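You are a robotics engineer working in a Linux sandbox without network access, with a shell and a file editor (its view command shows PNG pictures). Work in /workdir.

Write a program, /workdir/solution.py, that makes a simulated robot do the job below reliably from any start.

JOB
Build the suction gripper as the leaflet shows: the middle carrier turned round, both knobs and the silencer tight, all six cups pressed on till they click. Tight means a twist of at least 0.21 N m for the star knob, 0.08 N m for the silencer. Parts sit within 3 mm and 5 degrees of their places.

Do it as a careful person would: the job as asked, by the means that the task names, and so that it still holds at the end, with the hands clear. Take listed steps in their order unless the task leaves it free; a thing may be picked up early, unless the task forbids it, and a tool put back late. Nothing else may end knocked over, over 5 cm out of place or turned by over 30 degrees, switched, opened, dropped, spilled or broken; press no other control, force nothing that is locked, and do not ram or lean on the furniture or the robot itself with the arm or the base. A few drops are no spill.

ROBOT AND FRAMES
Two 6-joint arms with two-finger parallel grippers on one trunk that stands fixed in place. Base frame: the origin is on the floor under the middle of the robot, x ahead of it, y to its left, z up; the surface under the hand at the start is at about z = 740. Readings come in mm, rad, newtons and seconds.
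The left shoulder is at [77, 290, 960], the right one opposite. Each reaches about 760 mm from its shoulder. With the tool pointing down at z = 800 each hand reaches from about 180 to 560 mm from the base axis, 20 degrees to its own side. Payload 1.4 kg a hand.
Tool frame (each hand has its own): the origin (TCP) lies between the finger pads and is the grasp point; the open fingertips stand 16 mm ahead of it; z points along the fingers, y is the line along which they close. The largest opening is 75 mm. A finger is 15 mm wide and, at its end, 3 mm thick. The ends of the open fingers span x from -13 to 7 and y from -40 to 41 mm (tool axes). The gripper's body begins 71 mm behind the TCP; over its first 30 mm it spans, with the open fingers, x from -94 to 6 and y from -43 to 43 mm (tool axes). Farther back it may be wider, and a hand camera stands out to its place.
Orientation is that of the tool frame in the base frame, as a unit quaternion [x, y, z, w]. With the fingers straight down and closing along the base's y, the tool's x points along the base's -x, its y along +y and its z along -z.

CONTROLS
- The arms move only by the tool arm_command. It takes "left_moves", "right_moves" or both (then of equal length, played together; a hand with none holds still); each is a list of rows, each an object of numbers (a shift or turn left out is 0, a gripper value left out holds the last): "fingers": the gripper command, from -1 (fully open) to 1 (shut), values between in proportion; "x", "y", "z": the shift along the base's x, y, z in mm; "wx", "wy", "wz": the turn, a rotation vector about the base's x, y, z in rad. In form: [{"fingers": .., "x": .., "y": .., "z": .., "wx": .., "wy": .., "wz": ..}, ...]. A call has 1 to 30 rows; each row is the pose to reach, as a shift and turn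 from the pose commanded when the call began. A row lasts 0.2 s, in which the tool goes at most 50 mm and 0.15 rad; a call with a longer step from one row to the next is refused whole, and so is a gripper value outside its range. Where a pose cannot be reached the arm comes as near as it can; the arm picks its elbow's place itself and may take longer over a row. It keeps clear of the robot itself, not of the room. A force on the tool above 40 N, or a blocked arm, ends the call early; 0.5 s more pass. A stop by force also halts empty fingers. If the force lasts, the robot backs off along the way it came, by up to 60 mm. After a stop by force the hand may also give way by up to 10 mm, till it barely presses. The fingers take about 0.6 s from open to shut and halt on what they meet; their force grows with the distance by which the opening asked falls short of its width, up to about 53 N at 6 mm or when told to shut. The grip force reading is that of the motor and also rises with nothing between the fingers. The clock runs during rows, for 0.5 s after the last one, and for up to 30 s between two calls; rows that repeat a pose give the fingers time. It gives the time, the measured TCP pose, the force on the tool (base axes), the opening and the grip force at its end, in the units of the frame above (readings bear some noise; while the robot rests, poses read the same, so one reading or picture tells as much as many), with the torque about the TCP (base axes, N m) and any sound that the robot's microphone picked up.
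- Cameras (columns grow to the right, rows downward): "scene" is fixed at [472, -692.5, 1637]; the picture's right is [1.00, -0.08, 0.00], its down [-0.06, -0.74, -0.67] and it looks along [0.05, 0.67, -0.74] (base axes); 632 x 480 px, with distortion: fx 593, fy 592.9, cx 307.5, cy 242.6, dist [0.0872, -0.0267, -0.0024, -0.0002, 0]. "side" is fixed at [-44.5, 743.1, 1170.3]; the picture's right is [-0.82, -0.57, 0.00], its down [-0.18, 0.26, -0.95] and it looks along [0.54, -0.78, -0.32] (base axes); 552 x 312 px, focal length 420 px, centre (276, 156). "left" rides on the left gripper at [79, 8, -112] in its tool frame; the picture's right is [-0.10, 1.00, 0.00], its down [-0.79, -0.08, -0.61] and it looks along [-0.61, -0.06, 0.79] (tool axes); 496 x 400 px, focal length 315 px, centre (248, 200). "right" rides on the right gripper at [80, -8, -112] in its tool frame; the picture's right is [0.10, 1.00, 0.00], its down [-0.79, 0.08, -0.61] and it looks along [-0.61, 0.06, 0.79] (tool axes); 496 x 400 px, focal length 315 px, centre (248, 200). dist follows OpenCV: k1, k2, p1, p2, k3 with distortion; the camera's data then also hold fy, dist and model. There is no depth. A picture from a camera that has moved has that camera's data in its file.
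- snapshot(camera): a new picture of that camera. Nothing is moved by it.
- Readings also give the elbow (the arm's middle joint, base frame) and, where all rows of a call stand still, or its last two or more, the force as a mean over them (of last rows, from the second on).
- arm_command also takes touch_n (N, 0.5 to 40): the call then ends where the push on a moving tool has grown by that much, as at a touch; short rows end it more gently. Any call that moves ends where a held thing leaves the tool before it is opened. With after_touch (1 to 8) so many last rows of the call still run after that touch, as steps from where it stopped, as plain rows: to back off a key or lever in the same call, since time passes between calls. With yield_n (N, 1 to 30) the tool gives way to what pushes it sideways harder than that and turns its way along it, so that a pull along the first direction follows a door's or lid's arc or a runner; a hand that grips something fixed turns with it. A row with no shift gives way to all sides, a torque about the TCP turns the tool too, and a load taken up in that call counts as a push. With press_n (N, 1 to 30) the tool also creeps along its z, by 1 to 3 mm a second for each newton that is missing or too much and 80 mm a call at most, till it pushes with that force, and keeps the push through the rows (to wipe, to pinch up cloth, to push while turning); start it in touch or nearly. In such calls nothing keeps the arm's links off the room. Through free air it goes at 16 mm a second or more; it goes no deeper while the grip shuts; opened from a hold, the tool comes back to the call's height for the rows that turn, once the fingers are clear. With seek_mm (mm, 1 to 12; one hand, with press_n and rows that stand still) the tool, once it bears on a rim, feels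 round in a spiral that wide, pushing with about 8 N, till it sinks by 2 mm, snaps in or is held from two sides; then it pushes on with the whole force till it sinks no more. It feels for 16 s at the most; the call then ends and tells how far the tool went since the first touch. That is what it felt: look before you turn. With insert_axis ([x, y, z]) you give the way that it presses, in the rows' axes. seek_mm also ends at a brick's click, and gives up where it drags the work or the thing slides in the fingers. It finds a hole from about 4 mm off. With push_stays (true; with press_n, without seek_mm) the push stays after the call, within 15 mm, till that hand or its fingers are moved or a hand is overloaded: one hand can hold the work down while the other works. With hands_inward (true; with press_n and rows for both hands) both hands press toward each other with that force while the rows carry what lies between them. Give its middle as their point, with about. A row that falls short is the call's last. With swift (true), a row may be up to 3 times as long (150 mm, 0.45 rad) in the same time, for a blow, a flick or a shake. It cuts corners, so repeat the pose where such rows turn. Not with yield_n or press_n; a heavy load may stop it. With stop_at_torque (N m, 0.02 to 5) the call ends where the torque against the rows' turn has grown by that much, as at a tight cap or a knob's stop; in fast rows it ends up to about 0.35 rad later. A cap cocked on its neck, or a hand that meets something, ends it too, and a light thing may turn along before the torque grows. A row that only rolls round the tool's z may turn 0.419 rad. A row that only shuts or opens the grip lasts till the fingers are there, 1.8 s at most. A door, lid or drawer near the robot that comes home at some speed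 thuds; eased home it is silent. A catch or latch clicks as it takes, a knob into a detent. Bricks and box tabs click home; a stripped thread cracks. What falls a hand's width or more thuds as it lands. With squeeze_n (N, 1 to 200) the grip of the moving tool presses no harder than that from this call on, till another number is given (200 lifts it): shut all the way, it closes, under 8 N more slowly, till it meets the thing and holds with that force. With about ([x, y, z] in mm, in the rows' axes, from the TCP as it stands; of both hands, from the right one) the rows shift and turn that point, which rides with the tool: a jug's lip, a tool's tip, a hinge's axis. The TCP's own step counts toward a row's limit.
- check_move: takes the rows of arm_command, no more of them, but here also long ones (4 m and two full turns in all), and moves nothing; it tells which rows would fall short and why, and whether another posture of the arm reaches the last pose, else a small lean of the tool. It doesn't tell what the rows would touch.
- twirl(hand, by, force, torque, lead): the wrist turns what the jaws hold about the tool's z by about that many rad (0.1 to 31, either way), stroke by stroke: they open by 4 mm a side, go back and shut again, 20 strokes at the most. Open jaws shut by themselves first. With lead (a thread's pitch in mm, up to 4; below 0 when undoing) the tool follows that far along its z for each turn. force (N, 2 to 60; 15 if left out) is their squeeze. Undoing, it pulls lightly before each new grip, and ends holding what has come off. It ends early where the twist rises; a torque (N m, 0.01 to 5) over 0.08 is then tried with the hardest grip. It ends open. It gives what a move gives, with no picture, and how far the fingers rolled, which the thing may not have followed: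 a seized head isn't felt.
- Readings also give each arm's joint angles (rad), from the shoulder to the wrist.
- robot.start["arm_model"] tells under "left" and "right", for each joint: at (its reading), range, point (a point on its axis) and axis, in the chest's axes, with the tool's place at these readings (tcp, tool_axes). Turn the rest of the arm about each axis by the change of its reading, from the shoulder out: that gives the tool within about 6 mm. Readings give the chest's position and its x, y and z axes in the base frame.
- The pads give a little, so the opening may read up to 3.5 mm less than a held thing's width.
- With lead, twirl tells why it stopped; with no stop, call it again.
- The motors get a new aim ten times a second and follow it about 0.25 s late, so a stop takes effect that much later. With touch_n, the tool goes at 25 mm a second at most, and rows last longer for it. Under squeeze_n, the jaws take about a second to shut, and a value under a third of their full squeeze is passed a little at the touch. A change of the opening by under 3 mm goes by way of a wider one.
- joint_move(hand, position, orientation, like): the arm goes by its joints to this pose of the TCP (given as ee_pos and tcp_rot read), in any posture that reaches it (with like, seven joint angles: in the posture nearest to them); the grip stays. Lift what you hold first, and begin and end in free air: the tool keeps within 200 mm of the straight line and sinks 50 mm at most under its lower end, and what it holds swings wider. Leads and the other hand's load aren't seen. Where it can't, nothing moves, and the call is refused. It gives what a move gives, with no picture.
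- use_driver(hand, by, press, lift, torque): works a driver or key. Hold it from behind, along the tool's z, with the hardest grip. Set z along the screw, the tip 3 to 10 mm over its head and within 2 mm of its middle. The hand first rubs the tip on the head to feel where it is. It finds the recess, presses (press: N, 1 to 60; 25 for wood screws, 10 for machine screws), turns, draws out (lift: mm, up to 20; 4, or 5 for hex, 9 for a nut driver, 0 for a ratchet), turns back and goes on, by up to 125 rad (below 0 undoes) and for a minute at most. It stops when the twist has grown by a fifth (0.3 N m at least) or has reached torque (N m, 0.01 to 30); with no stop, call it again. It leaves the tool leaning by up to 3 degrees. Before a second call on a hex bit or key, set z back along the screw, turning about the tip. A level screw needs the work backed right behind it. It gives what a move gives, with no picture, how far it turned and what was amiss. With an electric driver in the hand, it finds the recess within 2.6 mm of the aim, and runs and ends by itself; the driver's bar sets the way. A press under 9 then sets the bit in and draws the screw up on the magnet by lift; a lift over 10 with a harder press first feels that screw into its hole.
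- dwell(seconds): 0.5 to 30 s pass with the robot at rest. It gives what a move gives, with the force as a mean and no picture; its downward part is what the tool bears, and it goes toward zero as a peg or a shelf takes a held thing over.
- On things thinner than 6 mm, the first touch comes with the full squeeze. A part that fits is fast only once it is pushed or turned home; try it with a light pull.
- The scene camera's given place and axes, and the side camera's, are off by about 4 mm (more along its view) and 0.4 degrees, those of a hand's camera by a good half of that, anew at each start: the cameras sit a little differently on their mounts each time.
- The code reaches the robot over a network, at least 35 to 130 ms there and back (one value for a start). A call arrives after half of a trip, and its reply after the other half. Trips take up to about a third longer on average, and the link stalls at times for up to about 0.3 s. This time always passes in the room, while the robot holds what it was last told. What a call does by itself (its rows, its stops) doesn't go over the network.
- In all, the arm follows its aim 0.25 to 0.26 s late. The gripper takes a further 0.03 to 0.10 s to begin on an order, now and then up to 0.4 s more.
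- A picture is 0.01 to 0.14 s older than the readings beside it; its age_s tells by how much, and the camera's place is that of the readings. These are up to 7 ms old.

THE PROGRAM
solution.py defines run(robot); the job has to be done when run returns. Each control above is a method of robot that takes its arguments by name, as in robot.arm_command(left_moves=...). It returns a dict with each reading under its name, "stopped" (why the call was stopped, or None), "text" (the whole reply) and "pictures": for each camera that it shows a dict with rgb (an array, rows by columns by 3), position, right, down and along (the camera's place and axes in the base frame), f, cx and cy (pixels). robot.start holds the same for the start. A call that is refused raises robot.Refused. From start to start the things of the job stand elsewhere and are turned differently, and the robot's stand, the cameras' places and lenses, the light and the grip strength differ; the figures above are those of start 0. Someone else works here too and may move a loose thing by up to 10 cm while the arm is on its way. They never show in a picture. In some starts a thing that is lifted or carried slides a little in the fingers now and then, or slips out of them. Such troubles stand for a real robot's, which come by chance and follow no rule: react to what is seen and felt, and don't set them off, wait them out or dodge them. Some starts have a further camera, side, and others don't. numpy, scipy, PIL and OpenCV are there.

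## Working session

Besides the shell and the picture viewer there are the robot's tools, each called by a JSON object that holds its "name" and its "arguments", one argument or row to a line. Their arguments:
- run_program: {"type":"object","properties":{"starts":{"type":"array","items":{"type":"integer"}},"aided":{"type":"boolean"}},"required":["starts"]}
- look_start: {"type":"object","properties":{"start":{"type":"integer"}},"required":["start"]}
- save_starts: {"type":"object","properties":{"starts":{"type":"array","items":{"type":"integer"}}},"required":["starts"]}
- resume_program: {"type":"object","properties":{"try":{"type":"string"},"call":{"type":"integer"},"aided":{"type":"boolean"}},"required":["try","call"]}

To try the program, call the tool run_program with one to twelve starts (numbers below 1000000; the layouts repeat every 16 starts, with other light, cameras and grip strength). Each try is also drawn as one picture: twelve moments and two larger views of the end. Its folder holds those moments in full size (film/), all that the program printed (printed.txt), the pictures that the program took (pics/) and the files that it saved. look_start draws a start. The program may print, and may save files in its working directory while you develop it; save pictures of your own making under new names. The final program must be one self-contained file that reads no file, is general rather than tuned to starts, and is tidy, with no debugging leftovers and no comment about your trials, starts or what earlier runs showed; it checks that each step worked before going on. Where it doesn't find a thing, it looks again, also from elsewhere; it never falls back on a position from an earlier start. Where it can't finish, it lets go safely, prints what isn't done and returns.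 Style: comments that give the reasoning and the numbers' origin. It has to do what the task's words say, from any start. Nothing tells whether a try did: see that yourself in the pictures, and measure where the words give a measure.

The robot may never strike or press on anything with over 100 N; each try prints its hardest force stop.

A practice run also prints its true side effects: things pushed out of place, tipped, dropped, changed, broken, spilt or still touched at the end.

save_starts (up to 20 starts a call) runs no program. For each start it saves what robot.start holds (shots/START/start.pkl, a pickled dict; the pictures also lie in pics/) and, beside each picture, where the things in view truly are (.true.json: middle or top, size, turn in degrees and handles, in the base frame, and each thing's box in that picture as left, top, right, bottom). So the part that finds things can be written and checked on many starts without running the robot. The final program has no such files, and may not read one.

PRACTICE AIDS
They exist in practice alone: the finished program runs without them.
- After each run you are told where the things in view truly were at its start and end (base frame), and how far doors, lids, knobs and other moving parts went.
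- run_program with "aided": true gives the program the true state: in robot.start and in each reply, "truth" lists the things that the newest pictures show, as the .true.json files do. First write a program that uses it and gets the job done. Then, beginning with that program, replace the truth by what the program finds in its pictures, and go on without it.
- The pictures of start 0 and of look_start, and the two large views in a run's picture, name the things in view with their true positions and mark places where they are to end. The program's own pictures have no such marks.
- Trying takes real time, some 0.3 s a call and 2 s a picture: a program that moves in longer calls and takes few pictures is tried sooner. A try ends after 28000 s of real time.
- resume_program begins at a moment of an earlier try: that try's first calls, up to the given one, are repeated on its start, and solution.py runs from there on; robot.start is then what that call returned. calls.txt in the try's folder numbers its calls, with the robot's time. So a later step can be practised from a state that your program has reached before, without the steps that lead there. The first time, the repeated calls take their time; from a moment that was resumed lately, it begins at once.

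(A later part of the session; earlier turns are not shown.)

```bash
cd /workdir; cat runs/010_start9/lines.txt | grep -v "== stroke"
```

```text
196 in hand (0.74 160 0.45) gap=[ 1.3 -0.  -0.4  0.5  0.4  0.6]
196 base (0.77 1516 0.00) gap=[ 0.4  2.7 -2.3  0.3  0.1  0.3]
196 off  off=[-4.3 -3.9 35.8 -0.4  0.7  0. ]
198 in hand (0.74 162 0.44) gap=[-0.2  0.   0.2 -0.1 -0.2  0. ]
198 base (0.76 1476 0.00) gap=[-0.1  2.9 -3.2 -0.  -0.3  0.5]
198 off  off=[-2.  -1.3 18.2  0.3  0.   0. ]
201 trimmed  t=373.50 p=[500.  -56.1 863.9] head=28.69 lag=[ 3.  20.9  0.  12.   3.1  5. ] F=[0.1 0.5 1.8] M=[0.01, -0.01, -0.06] w=28.70 true=[498.0, -61.0, 858.0] yaw -1 tilt 2
202 dipped  t=375.50 p=[497.1 -57.5 858.1] head=28.65 lag=[ 2.3 27.5 -2.3  4.4  4.4  6. ] F=[-4.9 -2.   1.1] M=[0.03, -0.04, -0.01] w=28.70 true=[495.0, -62.0, 852.0] yaw -1 tilt 2
203 bear 4 0  t=378.20 p=[497.  -57.7 857.2] head=28.62 lag=[ 2.9 51.4 25.5  1.  -8.2 -0.1] F=[1.8 1.1 8.6] M=[0.04, 0.1, 0.03] w=28.70 true=[495.0, -62.0, 852.0] yaw -1 tilt 3
203 q  dq=[-1.  -5.  16.4 -6.5  2.4 -0.1] mean=[2.5 0.4 8.5]
204 bear 8 0  t=380.80 p=[497.  -58.3 856.6] head=28.62 lag=[ 3.  76.9 35.3 27.2 -4.9 -0.8] F=[ 0.7  1.1 12.1] M=[0.0, 0.01, 0.02] w=28.70 true=[495.0, -62.0, 852.0] yaw -1 tilt 2
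204 q  dq=[-2.1 -6.1 20.8 -9.8  2.7  0.9] mean=[ 1.6  1.  11.4]
205 bear 8 6  t=385.90 p=[497.4 -58.4 856.6] head=28.51 lag=[ 1.8 74.8 39.1 25.   3.7 -0.4] F=[-1.9 -1.   9.8] M=[0.01, -0.01, -0.06] w=28.70 true=[495.0, -62.0, 852.0] yaw -1 tilt 2
205 q  dq=[ 0.2 -4.  17.  -7.6 -6.2 -0.6] mean=None
206 bear 8 12  t=391.00 p=[497.7 -58.4 856.5] head=28.51 lag=[-0.1 73.4 41.3 24.3 12.5  0.8] F=[-3.9 -2.1 10.2] M=[0.04, -0.12, 0.0] w=28.70 true=[496.0, -62.0, 852.0] yaw -1 tilt 2
206 q  dq=[-0.1 -2.6 14.8 -6.9 -6.1 -0.3] mean=None
207 relaxed  t=392.00 p=[498.8 -57.5 858.9] head=28.52 lag=[-1.3  4.   1.5  2.4  2.4  0.4] F=[ 0.3  0.4 -1.1] M=[0.05, -0.17, -0.02] w=28.70 true=[496.0, -61.0, 852.0] yaw -1 tilt 2
208 in hand (0.74 161 0.48) gap=[-0.1  0.1  0.1 -0.2 -0.  -0. ]
208 base (0.76 1465 0.00) gap=[ 1.6  1.7 -2.4 -0.1 -0.4  0.2]
208 off  off=[-1.3  0.2 11.7 -0.1 -0.1 -0. ]
208 == on  (33 s)
210 turned  t=396.50 p=[501.1 -55.2 857.7] head=-31.56 lag=[ 0.5 32.4 23.5  8.9  7.3 -4.3] F=[-5.3 -3.3  2.9] M=[0.13, -0.07, 0.05] w=28.70 true=[499.0, -57.0, 852.0] yaw -61 tilt 2
213 back  t=404.50 p=[500.8 -57.2 859.8] head=88.54 lag=[-2.5 13.6 -5.   5.   3.2  6.5] F=[-5.8 -2.  -0.5] M=[0.01, -0.07, -0.05] w=47.40 true=[440.0, -102.0, 756.0] yaw -146 tilt 154
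214 base (0.75 900 0.00) gap=[ 0.7  0.8 -2.9 -0.1  0.   0.3]
217 turned  t=411.90 p=[495.2 -58.1 854.3] head=-31.39 lag=[ 3.3 41.3 -5.1  8.1 -3.5 -8.4] F=[-2.5 -1.2  3.9] M=[0.05, 0.12, 0.03] w=0.00 true=[440.0, -102.0, 756.0] yaw -146 tilt 154
220 back  t=421.10 p=[500.3 -57.6 856.1] head=88.46 lag=[-2.9 14.  -5.4  8.1  4.6  7.5] F=[-9.5 -4.2 -0.8] M=[0.01, -0.06, -0.02] w=47.60 true=[440.0, -102.0, 756.0] yaw -146 tilt 154
223 turned  t=428.10 p=[495.4 -58.9 854.8] head=-31.50 lag=[ 4.9 43.  -6.4  7.8 -3.7 -8.1] F=[-6.1 -4.3  2.4] M=[0.11, 0.0, 0.03] w=0.00 true=[440.0, -102.0, 756.0] yaw -146 tilt 154
226 back  t=436.00 p=[499.5 -58.3 856. ] head=88.43 lag=[ -3.3  18.1 -13.1  12.3   6.6   7.8] F=[-7.9 -3.6 -1.3] M=[0.05, -0.08, 0.02] w=48.00 true=[440.0, -102.0, 756.0] yaw -146 tilt 154
229 turned  t=442.70 p=[494.6 -58.3 854. ] head=-31.09 lag=[  4.   21.8  30.9 -21.9  -7.1 -13.9] F=[-6.1 -4.   2.3] M=[0.13, -0.01, 0.04] w=0.00 true=[440.0, -102.0, 756.0] yaw -146 tilt 154
232 back  t=451.10 p=[500.  -58.2 856.6] head=88.30 lag=[ -4.   19.5 -14.4  14.3   9.4   9.2] F=[-13.4  -5.7  -1.5] M=[0.0, -0.07, -0.09] w=48.00 true=[440.0, -102.0, 756.0] yaw -146 tilt 154
235 turned  t=457.60 p=[493.9 -58.9 853.5] head=-31.25 lag=[  2.9  30.2  12.6 -11.2  -2.5 -10.7] F=[-6.9 -4.6  2.8] M=[0.12, -0.07, 0.02] w=0.00 true=[440.0, -102.0, 756.0] yaw -146 tilt 154
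238 back  t=466.60 p=[500.1 -58.7 856.8] head=88.41 lag=[ -3.2  18.1 -11.4  11.2   8.5   7.7] F=[-7.2 -3.2 -1.2] M=[0.02, -0.06, -0.02] w=48.40 true=[440.0, -102.0, 756.0] yaw -146 tilt 154
239 base (0.73 867 0.00) gap=[ 0.8  0.6 -3.  -0.1  0.   0.2]
242 turned  t=473.50 p=[494.8 -58.2 854.1] head=-31.19 lag=[  3.   34.5   7.   -2.5  -3.9 -11.8] F=[-6.  -4.3  3. ] M=[0.03, 0.01, 0.04] w=0.00 true=[440.0, -102.0, 756.0] yaw -146 tilt 154
245 back  t=482.10 p=[500.  -58.2 856.7] head=88.89 lag=[ -2.9  19.8 -15.   13.8   5.7   3.4] F=[-6.9 -1.3 -1.7] M=[0.0, -0.03, -0.03] w=47.40 true=[440.0, -102.0, 756.0] yaw -146 tilt 154
248 turned  t=489.10 p=[494.2 -58.  854.1] head=-31.28 lag=[ 3.1 37.3  1.7 -0.4 -6.7 -9.7] F=[-5.3 -4.6  2.7] M=[0.1, -0.03, -0.01] w=0.00 true=[440.0, -102.0, 756.0] yaw -146 tilt 154
251 back  t=497.60 p=[500.1 -57.6 858. ] head=88.50 lag=[-4.7 14.2 -5.   5.  10.2  8.1] F=[-6.  -2.3 -1.5] M=[-0.01, -0.06, -0.02] w=47.90 true=[440.0, -102.0, 756.0] yaw -146 tilt 154
254 turned  t=504.60 p=[494.7 -59.1 853.8] head=-31.01 lag=[  3.4  33.3   7.8  -4.4  -1.2 -15.9] F=[-1.2 -1.9  4.7] M=[0.13, -0.05, 0.02] w=0.10 true=[440.0, -102.0, 756.0] yaw -146 tilt 154
257 back  t=512.70 p=[498.6 -59.2 855.4] head=88.51 lag=[ -3.4  20.7 -17.   14.8   7.8   6.9] F=[-6.1 -2.6 -0.5] M=[-0.03, -0.08, -0.06] w=47.70 true=[440.0, -102.0, 756.0] yaw -146 tilt 154
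260 turned  t=519.30 p=[494.5 -58.1 854.2] head=-31.11 lag=[  3.6  16.8  41.2 -30.2  -7.1 -13.1] F=[-3.4 -1.9  3.7] M=[0.05, -0.02, 0.06] w=0.00 true=[440.0, -102.0, 756.0] yaw -146 tilt 154
263 back  t=527.60 p=[500.7 -58.2 857. ] head=88.65 lag=[-3.4 15.8 -6.7  8.5  8.4  5.7] F=[-7.2 -2.7 -0.5] M=[-0.04, -0.07, -0.04] w=47.80 true=[440.0, -102.0, 756.0] yaw -146 tilt 154
264 base (0.74 885 0.00) gap=[ 0.5  0.7 -3.  -0.1  0.1  0.3]
267 turned  t=534.80 p=[495.6 -59.7 853.8] head=-31.53 lag=[  3.6  25.4  23.  -15.7   4.8  -7.5] F=[-7.2 -5.3  2.8] M=[0.08, -0.04, 0.08] w=0.10 true=[440.0, -102.0, 756.0] yaw -146 tilt 154
270 back  t=543.40 p=[500.7 -58.2 858. ] head=88.71 lag=[-2.9 18.4 -9.8 10.5  6.7  4.8] F=[-4.  -1.7  0.2] M=[-0.02, -0.01, -0.04] w=48.20 true=[440.0, -102.0, 756.0] yaw -146 tilt 154
273 turned  t=549.90 p=[495.2 -58.1 854.5] head=-31.53 lag=[  4.8  30.1  17.1 -10.   -7.9  -6.7] F=[-5.1 -5.1  1.9] M=[0.13, 0.0, 0.02] w=0.00 true=[440.0, -102.0, 756.0] yaw -146 tilt 154
276 back  t=558.50 p=[499.8 -57.7 857.3] head=88.40 lag=[ -3.7  20.1 -14.3  13.9   7.1   8.5] F=[-5.3 -1.7 -0.4] M=[0.02, -0.04, -0.03] w=48.60 true=[440.0, -102.0, 756.0] yaw -146 tilt 154
279 turned  t=564.90 p=[495.3 -58.5 854.6] head=-31.39 lag=[ 5.1 33.  11.9 -5.9 -6.9 -9.8] F=[-4.8 -4.   2.7] M=[0.08, -0.05, 0.06] w=0.30 true=[440.0, -102.0, 756.0] yaw -146 tilt 154
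282 back  t=573.50 p=[500.3 -58.1 857.2] head=88.26 lag=[-3.  17.1 -9.  10.3  6.4  9.1] F=[-6.8 -3.  -1. ] M=[0.01, -0.07, -0.04] w=47.70 true=[440.0, -102.0, 756.0] yaw -146 tilt 154
285 turned  t=579.80 p=[494.7 -58.2 854.4] head=-31.30 lag=[  3.5  32.8  11.3  -6.8  -5.3 -10. ] F=[-5.3 -4.7  2.4] M=[0.13, -0.04, 0.01] w=0.00 true=[440.0, -102.0, 756.0] yaw -146 tilt 154
288 back  t=587.90 p=[500.6 -58.  856.9] head=88.46 lag=[ -3.9  17.6 -10.4  11.9   9.3   7.7] F=[-6.9 -2.9 -0.4] M=[-0.01, -0.05, -0.07] w=47.50 true=[440.0, -102.0, 756.0] yaw -146 tilt 154
289 base (0.76 905 0.00) gap=[ 1.2  0.6 -3.  -0.2 -0.   0.2]
292 turned  t=595.10 p=[494.7 -59.4 853.8] head=-31.39 lag=[  6.1  39.4  -3.4   3.2  -7.  -10.9] F=[-6.2 -4.3  3.1] M=[0.09, -0.06, 0.09] w=0.00 true=[440.0, -102.0, 756.0] yaw -146 tilt 154
295 back  t=603.60 p=[500.  -58.2 856.2] head=88.66 lag=[-4.3 15.2 -7.1  8.  10.   6.2] F=[-7.2 -2.7 -1.1] M=[-0.02, -0.08, -0.03] w=47.50 true=[440.0, -102.0, 756.0] yaw -146 tilt 154
298 turned  t=610.40 p=[494.9 -59.2 853.7] head=-31.32 lag=[  5.4  30.5  12.9  -8.4  -5.5 -11.6] F=[-4.6 -4.4  2.2] M=[0.11, -0.02, 0.01] w=0.00 true=[440.0, -102.0, 756.0] yaw -146 tilt 154
301 back  t=618.50 p=[500.4 -58.8 856.7] head=88.66 lag=[-3.6 14.9 -5.6  6.6  9.9  5.5] F=[-7.2 -2.  -0.9] M=[-0.03, -0.06, -0.04] w=48.70 true=[440.0, -102.0, 756.0] yaw -146 tilt 154
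304 turned  t=624.50 p=[494.9 -58.2 854.5] head=-31.31 lag=[ 2.7 31.5 14.1 -8.5 -2.4 -9.3] F=[-6.7 -4.4  1.8] M=[0.1, -0.05, 0.06] w=0.00 true=[440.0, -102.0, 756.0] yaw -146 tilt 154
307 back  t=632.60 p=[500.9 -57.5 857.6] head=88.70 lag=[ -3.3  18.4 -10.5  12.4   6.6   5.4] F=[-7.9 -2.3 -1.9] M=[0.01, -0.09, -0.03] w=47.80 true=[440.0, -102.0, 756.0] yaw -146 tilt 154
310 turned  t=639.20 p=[494.5 -58.3 854. ] head=-31.53 lag=[ 4.  36.9  2.2 -0.7 -6.4 -6.1] F=[-3.8 -2.6  2.9] M=[0.07, 0.03, 0.05] w=0.00 true=[440.0, -102.0, 756.0] yaw -146 tilt 154
313 back  t=647.70 p=[499.9 -58.2 857.7] head=88.34 lag=[-4.3 15.5 -5.   5.7 10.2  9.1] F=[-6.9 -2.9  0.1] M=[-0.03, -0.08, -0.04] w=47.40 true=[440.0, -102.0, 756.0] yaw -146 tilt 154
314 base (0.76 894 0.00) gap=[ 1.2  0.6 -3.  -0.2  0.1  0.1]
317 turned  t=654.80 p=[494.7 -58.4 854.1] head=-31.31 lag=[ 3.3 31.1 13.4 -8.6 -3.9 -9.7] F=[-5.2 -4.4  2.9] M=[0.1, -0.02, 0.04] w=0.00 true=[440.0, -102.0, 756.0] yaw -146 tilt 154
320 back  t=663.00 p=[500.  -57.5 856.7] head=88.49 lag=[ -3.9  17.7 -11.   11.9   7.4   7.9] F=[0.9 1.  0.9] M=[-0.04, 0.03, -0.06] w=48.30 true=[440.0, -102.0, 756.0] yaw -146 tilt 154
323 turned  t=669.50 p=[495.4 -58.5 854.6] head=-31.18 lag=[  3.1  36.6   4.7   0.6  -1.1 -12.5] F=[-7.4 -5.3  2.8] M=[0.04, -0.04, 0.02] w=0.00 true=[440.0, -102.0, 756.0] yaw -146 tilt 154
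326 back  t=677.50 p=[499.5 -58.3 856.5] head=88.66 lag=[ -3.6  18.8 -13.3  11.9   7.5   5.9] F=[-5.9 -2.6 -0.5] M=[-0.02, -0.05, -0.03] w=48.50 true=[440.0, -102.0, 756.0] yaw -146 tilt 154
329 turned  t=684.50 p=[494.4 -58.9 853.6] head=-31.44 lag=[ 3.5 32.1  9.5 -7.5 -2.5 -7.8] F=[-2.5 -2.8  3.3] M=[0.07, 0.07, 0.03] w=0.20 true=[440.0, -102.0, 756.0] yaw -146 tilt 154
332 back  t=692.60 p=[499.7 -59.1 857.3] head=88.23 lag=[ -3.   21.  -16.   13.9   8.3   9.1] F=[-6.6 -3.7 -0.9] M=[-0.01, -0.07, -0.03] w=47.50 true=[440.0, -102.0, 756.0] yaw -146 tilt 154
335 turned  t=699.10 p=[495.4 -58.3 854.8] head=-31.44 lag=[ 3.8 31.7 15.  -8.1 -3.6 -8.1] F=[ 0.2 -1.5  3.3] M=[0.07, 0.09, 0.03] w=0.00 true=[440.0, -102.0, 756.0] yaw -146 tilt 154
338 back  t=707.50 p=[500.6 -58.8 857.2] head=88.75 lag=[-2.3 16.1 -6.9  7.5  6.2  3.9] F=[-7.5 -2.2 -1.3] M=[0.0, -0.07, -0.08] w=48.40 true=[440.0, -102.0, 756.0] yaw -146 tilt 154
339 base (0.75 891 0.00) gap=[ 1.1  0.7 -2.9 -0.2 -0.   0.2]
342 turned  t=714.60 p=[494.8 -58.3 854.1] head=-31.42 lag=[ 3.3 30.2 15.1 -9.8 -3.9 -7.7] F=[-9.2 -5.8  1.7] M=[0.09, -0.05, 0.04] w=0.00 true=[440.0, -102.0, 756.0] yaw -146 tilt 154
345 back  t=723.80 p=[499.8 -57.7 857. ] head=88.48 lag=[ -4.2  19.  -12.8  12.8   8.4   8.1] F=[-5.5 -2.6 -0.6] M=[-0.01, -0.05, -0.07] w=47.50 true=[440.0, -102.0, 756.0] yaw -146 tilt 154
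348 turned  t=730.40 p=[494.5 -57.6 854.3] head=-31.44 lag=[ 1.7 34.2  8.3 -4.5 -3.4 -5.9] F=[-6.2 -4.4  2. ] M=[0.11, -0.04, 0.03] w=0.00 true=[440.0, -102.0, 756.0] yaw -146 tilt 154
351 back  t=738.90 p=[500.6 -57.1 857.5] head=88.43 lag=[-4.2 12.7 -5.   5.   7.9  8.5] F=[-0.1  0.8  0.2] M=[0.0, 0.0, -0.03] w=47.70 true=[440.0, -102.0, 756.0] yaw -146 tilt 154
354 turned  t=745.50 p=[495.1 -60.  853.7] head=-31.51 lag=[  7.5  44.  -12.4  10.7  -6.8 -10.2] F=[-0.9 -2.6  3.8] M=[0.15, 0.0, 0.06] w=0.00 true=[440.0, -102.0, 756.0] yaw -146 tilt 154
357 back  t=754.00 p=[499.3 -59.8 855.3] head=88.37 lag=[ -3.   17.  -12.1   9.9   9.3   7.7] F=[-11.7  -5.5  -1. ] M=[-0.03, -0.05, -0.01] w=48.60 true=[440.0, -102.0, 756.0] yaw -146 tilt 154
360 turned  t=760.60 p=[494.6 -58.2 853.9] head=-31.28 lag=[  2.3  47.  -17.4  16.2  -2.1  -9.6] F=[-5.  -4.1  2.4] M=[0.05, -0.02, 0.04] w=0.10 true=[440.0, -102.0, 756.0] yaw -146 tilt 154
363 back  t=768.70 p=[499.4 -58.9 856.6] head=88.61 lag=[ -2.5  18.8 -13.3  11.1   5.4   5.6] F=[-8.  -3.3 -1.3] M=[-0.01, -0.04, -0.05] w=48.50 true=[440.0, -102.0, 756.0] yaw -146 tilt 154
364 base (0.73 855 0.00) gap=[ 0.9  0.6 -2.9 -0.1  0.1  0.2]
367 turned  t=776.40 p=[494.2 -57.8 854.1] head=-31.39 lag=[ 3.3 34.4  7.3 -4.7 -8.1 -7.7] F=[-6.3 -5.4  3.6] M=[0.12, -0.05, 0.0] w=0.00 true=[440.0, -102.0, 756.0] yaw -146 tilt 154
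370 back  t=784.50 p=[500.  -57.5 856.5] head=88.81 lag=[-4.8 15.8 -7.7  9.   9.7  5.5] F=[-7.2 -1.7 -0.3] M=[-0.01, -0.08, -0.06] w=47.40 true=[440.0, -102.0, 756.0] yaw -146 tilt 154
373 turned  t=790.50 p=[493.8 -58.5 853.1] head=-31.62 lag=[  2.4  24.2  22.8 -19.4  -2.1  -3.2] F=[-10.6  -7.4   1.4] M=[0.14, -0.03, 0.07] w=0.00 true=[440.0, -102.0, 756.0] yaw -146 tilt 154
376 back  t=798.80 p=[500.7 -57.8 856.7] head=88.38 lag=[ -3.2  19.  -13.5  15.1   6.8   8.2] F=[-0.3  0.6  0.3] M=[-0.06, -0.01, -0.04] w=48.50 true=[440.0, -102.0, 756.0] yaw -146 tilt 154
379 turned  t=805.80 p=[493.8 -59.1 853.5] head=-31.46 lag=[ 3.7 38.7 -3.3  0.2 -3.6 -7.5] F=[-2.4 -1.1  3.2] M=[0.08, 0.05, 0.04] w=0.20 true=[440.0, -102.0, 756.0] yaw -146 tilt 154
382 back  t=813.90 p=[499.4 -58.5 856.9] head=88.43 lag=[ -3.5  17.9 -10.8   9.6   7.8   7.8] F=[-6.1 -3.3 -1.1] M=[-0.01, -0.07, 0.02] w=48.40 true=[440.0, -102.0, 756.0] yaw -146 tilt 154
385 turned  t=820.80 p=[494.6 -59.3 853.4] head=-31.35 lag=[  4.4  27.7  17.4 -13.3  -2.6 -10.2] F=[1.7 0.8 5.4] M=[0.08, 0.0, 0.05] w=0.00 true=[440.0, -102.0, 756.0] yaw -146 tilt 154
388 back  t=828.90 p=[499.7 -58.1 857.8] head=88.50 lag=[-4.1 17.  -7.4  7.3  8.9  7.6] F=[-8.1 -2.4 -1.2] M=[-0.01, -0.06, -0.04] w=47.90 true=[440.0, -102.0, 756.0] yaw -146 tilt 154
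389 base (0.76 911 0.00) gap=[ 0.6  0.8 -3.2 -0.2  0.1  0.2]
392 turned  t=836.00 p=[495.2 -58.5 854.5] head=-31.10 lag=[  4.4  26.3  23.9 -14.9  -5.5 -14.5] F=[-0.6 -1.3  4.9] M=[0.09, -0.05, 0.05] w=0.00 true=[440.0, -102.0, 756.0] yaw -146 tilt 154
395 back  t=845.00 p=[499.9 -57.8 856.6] head=88.71 lag=[ -3.6  20.  -15.4  14.8   6.9   5.6] F=[-8.1 -3.1 -0.8] M=[-0.02, -0.05, -0.06] w=47.60 true=[440.0, -102.0, 756.0] yaw -146 tilt 154
398 turned  t=851.70 p=[494.7 -58.9 853.4] head=-31.63 lag=[  4.3  18.7  34.3 -26.3  -3.7  -5. ] F=[-6.7 -4.8  2.6] M=[0.13, -0.06, 0.01] w=0.30 true=[440.0, -102.0, 756.0] yaw -146 tilt 154
401 back  t=860.50 p=[500.3 -58.7 856.4] head=88.47 lag=[-3.9 16.9 -9.9 10.5 10.8  7.4] F=[-6.7 -2.9 -0.8] M=[-0.02, -0.06, -0.03] w=47.90 true=[440.0, -102.0, 756.0] yaw -146 tilt 154
404 turned  t=867.20 p=[495.1 -59.4 853.8] head=-31.62 lag=[  3.2  29.6  14.7 -10.6   3.4  -5.1] F=[-6.9 -5.   2.3] M=[0.06, -0.04, 0.02] w=0.00 true=[440.0, -102.0, 756.0] yaw -146 tilt 154
407 back  t=875.40 p=[500.9 -58.8 856.6] head=88.43 lag=[-2.2 14.9 -5.9  8.1  6.4  6.7] F=[-13.3  -5.1  -1.6] M=[-0.01, -0.05, -0.03] w=47.90 true=[440.0, -102.0, 756.0] yaw -146 tilt 154
410 turned  t=882.00 p=[494.6 -58.5 854.3] head=-31.54 lag=[ 3.5 36.9  3.3 -2.  -3.6 -5.7] F=[-5.9 -4.5  2.4] M=[0.1, -0.02, 0.04] w=0.20 true=[440.0, -102.0, 756.0] yaw -146 tilt 154
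413 back  t=890.10 p=[500.2 -57.8 856.4] head=88.49 lag=[ -3.6  17.5 -11.2  12.3   7.4   7.5] F=[-3.2 -1.4  0.2] M=[-0.06, -0.03, -0.06] w=47.80 true=[440.0, -102.0, 756.0] yaw -146 tilt 154
414 base (0.74 888 0.00) gap=[ 0.8  0.5 -3.2 -0.2  0.   0.2]
417 turned  t=896.80 p=[494.4 -58.6 853.9] head=-31.32 lag=[  4.4  29.   16.6 -12.4  -6.8 -10.2] F=[-11.2  -8.3   1.5] M=[0.1, -0.09, 0.04] w=0.10 true=[440.0, -102.0, 756.0] yaw -146 tilt 154
420 back  t=905.00 p=[500.7 -57.3 857.7] head=88.48 lag=[-4.1 16.1 -5.9  8.8  8.4  8. ] F=[-5.9 -2.1 -0.4] M=[0.02, -0.05, -0.01] w=47.50 true=[440.0, -102.0, 756.0] yaw -146 tilt 154
423 turned  t=911.20 p=[494.7 -58.  854.2] head=-31.43 lag=[  3.2  27.4  20.8 -14.1  -5.3  -7.3] F=[-7.6 -4.6  2.4] M=[0.11, -0.11, 0.03] w=0.00 true=[440.0, -102.0, 756.0] yaw -146 tilt 154
426 back  t=919.70 p=[499.5 -58.6 857.6] head=88.48 lag=[ -3.5  21.1 -15.5  13.2   8.3   7.4] F=[-5.8 -2.6 -0.2] M=[0.0, -0.03, 0.01] w=48.40 true=[440.0, -102.0, 756.0] yaw -146 tilt 154
429 turned  t=926.70 p=[494.7 -57.9 854.2] head=-31.28 lag=[  3.4  34.2   8.   -3.4  -6.7 -10.1] F=[-6.9 -3.7  1.9] M=[0.11, -0.02, 0.06] w=0.30 true=[440.0, -102.0, 756.0] yaw -146 tilt 154
432 back  t=935.20 p=[500.6 -59.  857.3] head=88.31 lag=[-3.5 16.5 -7.4  8.4 10.8  8.4] F=[-7.  -2.8 -0.2] M=[-0.01, -0.06, -0.07] w=48.40 true=[440.0, -102.0, 756.0] yaw -146 tilt 154
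435 turned  t=941.80 p=[494.9 -59.6 853.7] head=-31.21 lag=[  3.5  47.6 -19.5  16.9   2.  -12.9] F=[-5.9 -4.1  3.7] M=[0.07, 0.0, 0.05] w=0.00 true=[440.0, -102.0, 756.0] yaw -146 tilt 154
438 back  t=950.30 p=[500.5 -57.5 857.3] head=88.69 lag=[ -3.4  20.9 -15.8  16.2   6.3   5.7] F=[-0.4  0.6  0.1] M=[0.0, -0.01, -0.04] w=47.50 true=[440.0, -102.0, 756.0] yaw -146 tilt 154
439 base (0.76 918 0.00) gap=[ 1.2  0.4 -2.8 -0.1 -0.1  0.1]
442 turned  t=957.70 p=[495.1 -58.3 854.5] head=-31.35 lag=[  5.   40.4  -2.5   5.4  -8.2 -10.3] F=[-3.1 -3.7  3.6] M=[0.07, -0.01, 0.05] w=0.00 true=[440.0, -102.0, 756.0] yaw -146 tilt 154
445 back  t=966.20 p=[499.4 -57.7 856.2] head=88.57 lag=[-3.8 12.9 -5.   5.   6.5  7.1] F=[-7.9 -2.8 -0.9] M=[-0.03, -0.09, -0.02] w=48.50 true=[440.0, -102.0, 756.0] yaw -146 tilt 154
448 turned  t=972.60 p=[494.5 -59.1 853.2] head=-31.25 lag=[  4.3  25.2  21.3 -15.9  -4.  -11.9] F=[-5.7 -4.6  2.2] M=[0.08, -0.07, 0.04] w=0.00 true=[440.0, -102.0, 756.0] yaw -146 tilt 154
451 back  t=980.70 p=[499.7 -58.6 856.6] head=88.50 lag=[ -3.6  17.6 -10.8  10.1   8.8   7.2] F=[-6.5 -1.6 -1.3] M=[-0.04, -0.07, -0.03] w=47.80 true=[440.0, -102.0, 756.0] yaw -146 tilt 154
454 turned  t=987.10 p=[493.9 -58.7 853.5] head=-31.27 lag=[  2.6  24.8  23.3 -19.4  -2.5  -9.9] F=[4.3 2.2 6.3] M=[0.12, -0.06, 0.04] w=0.10 true=[440.0, -102.0, 756.0] yaw -146 tilt 154
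457 back  t=995.70 p=[499.7 -58.1 856.2] head=88.45 lag=[-3.4 16.  -8.7  9.1  6.8  7.7] F=[-7.  -3.  -0.7] M=[-0.03, -0.07, -0.07] w=47.80 true=[440.0, -102.0, 756.0] yaw -146 tilt 154
459 in hand (0.20 47 0.04) gap=[ 6.6  2.1 -3.2  5.7  0.1 -7.9]
Traceback (most recent call last):
  File "solution.py", line 1315, in run
    try: body(Spy(robot))
         ~~~~^^^^^^^^^^^^
  File "solution.py", line 1352, in body
    job.line_up(arm,goal);checkpoint(job,'tight')
    ~~~~~~~~~~~^^^^^^^^^^
  File "solution.py", line 1199, in line_up
    self.in_hand(arm, view)
    ~~~~~~~~~~~~^^^^^^^^^^^
  File "solution.py", line 1124, in in_hand
    raise Setback('the %s is not seen in the fingers' % kind.name)
<run_path>.Setback: the star knob is not seen in the fingers
```

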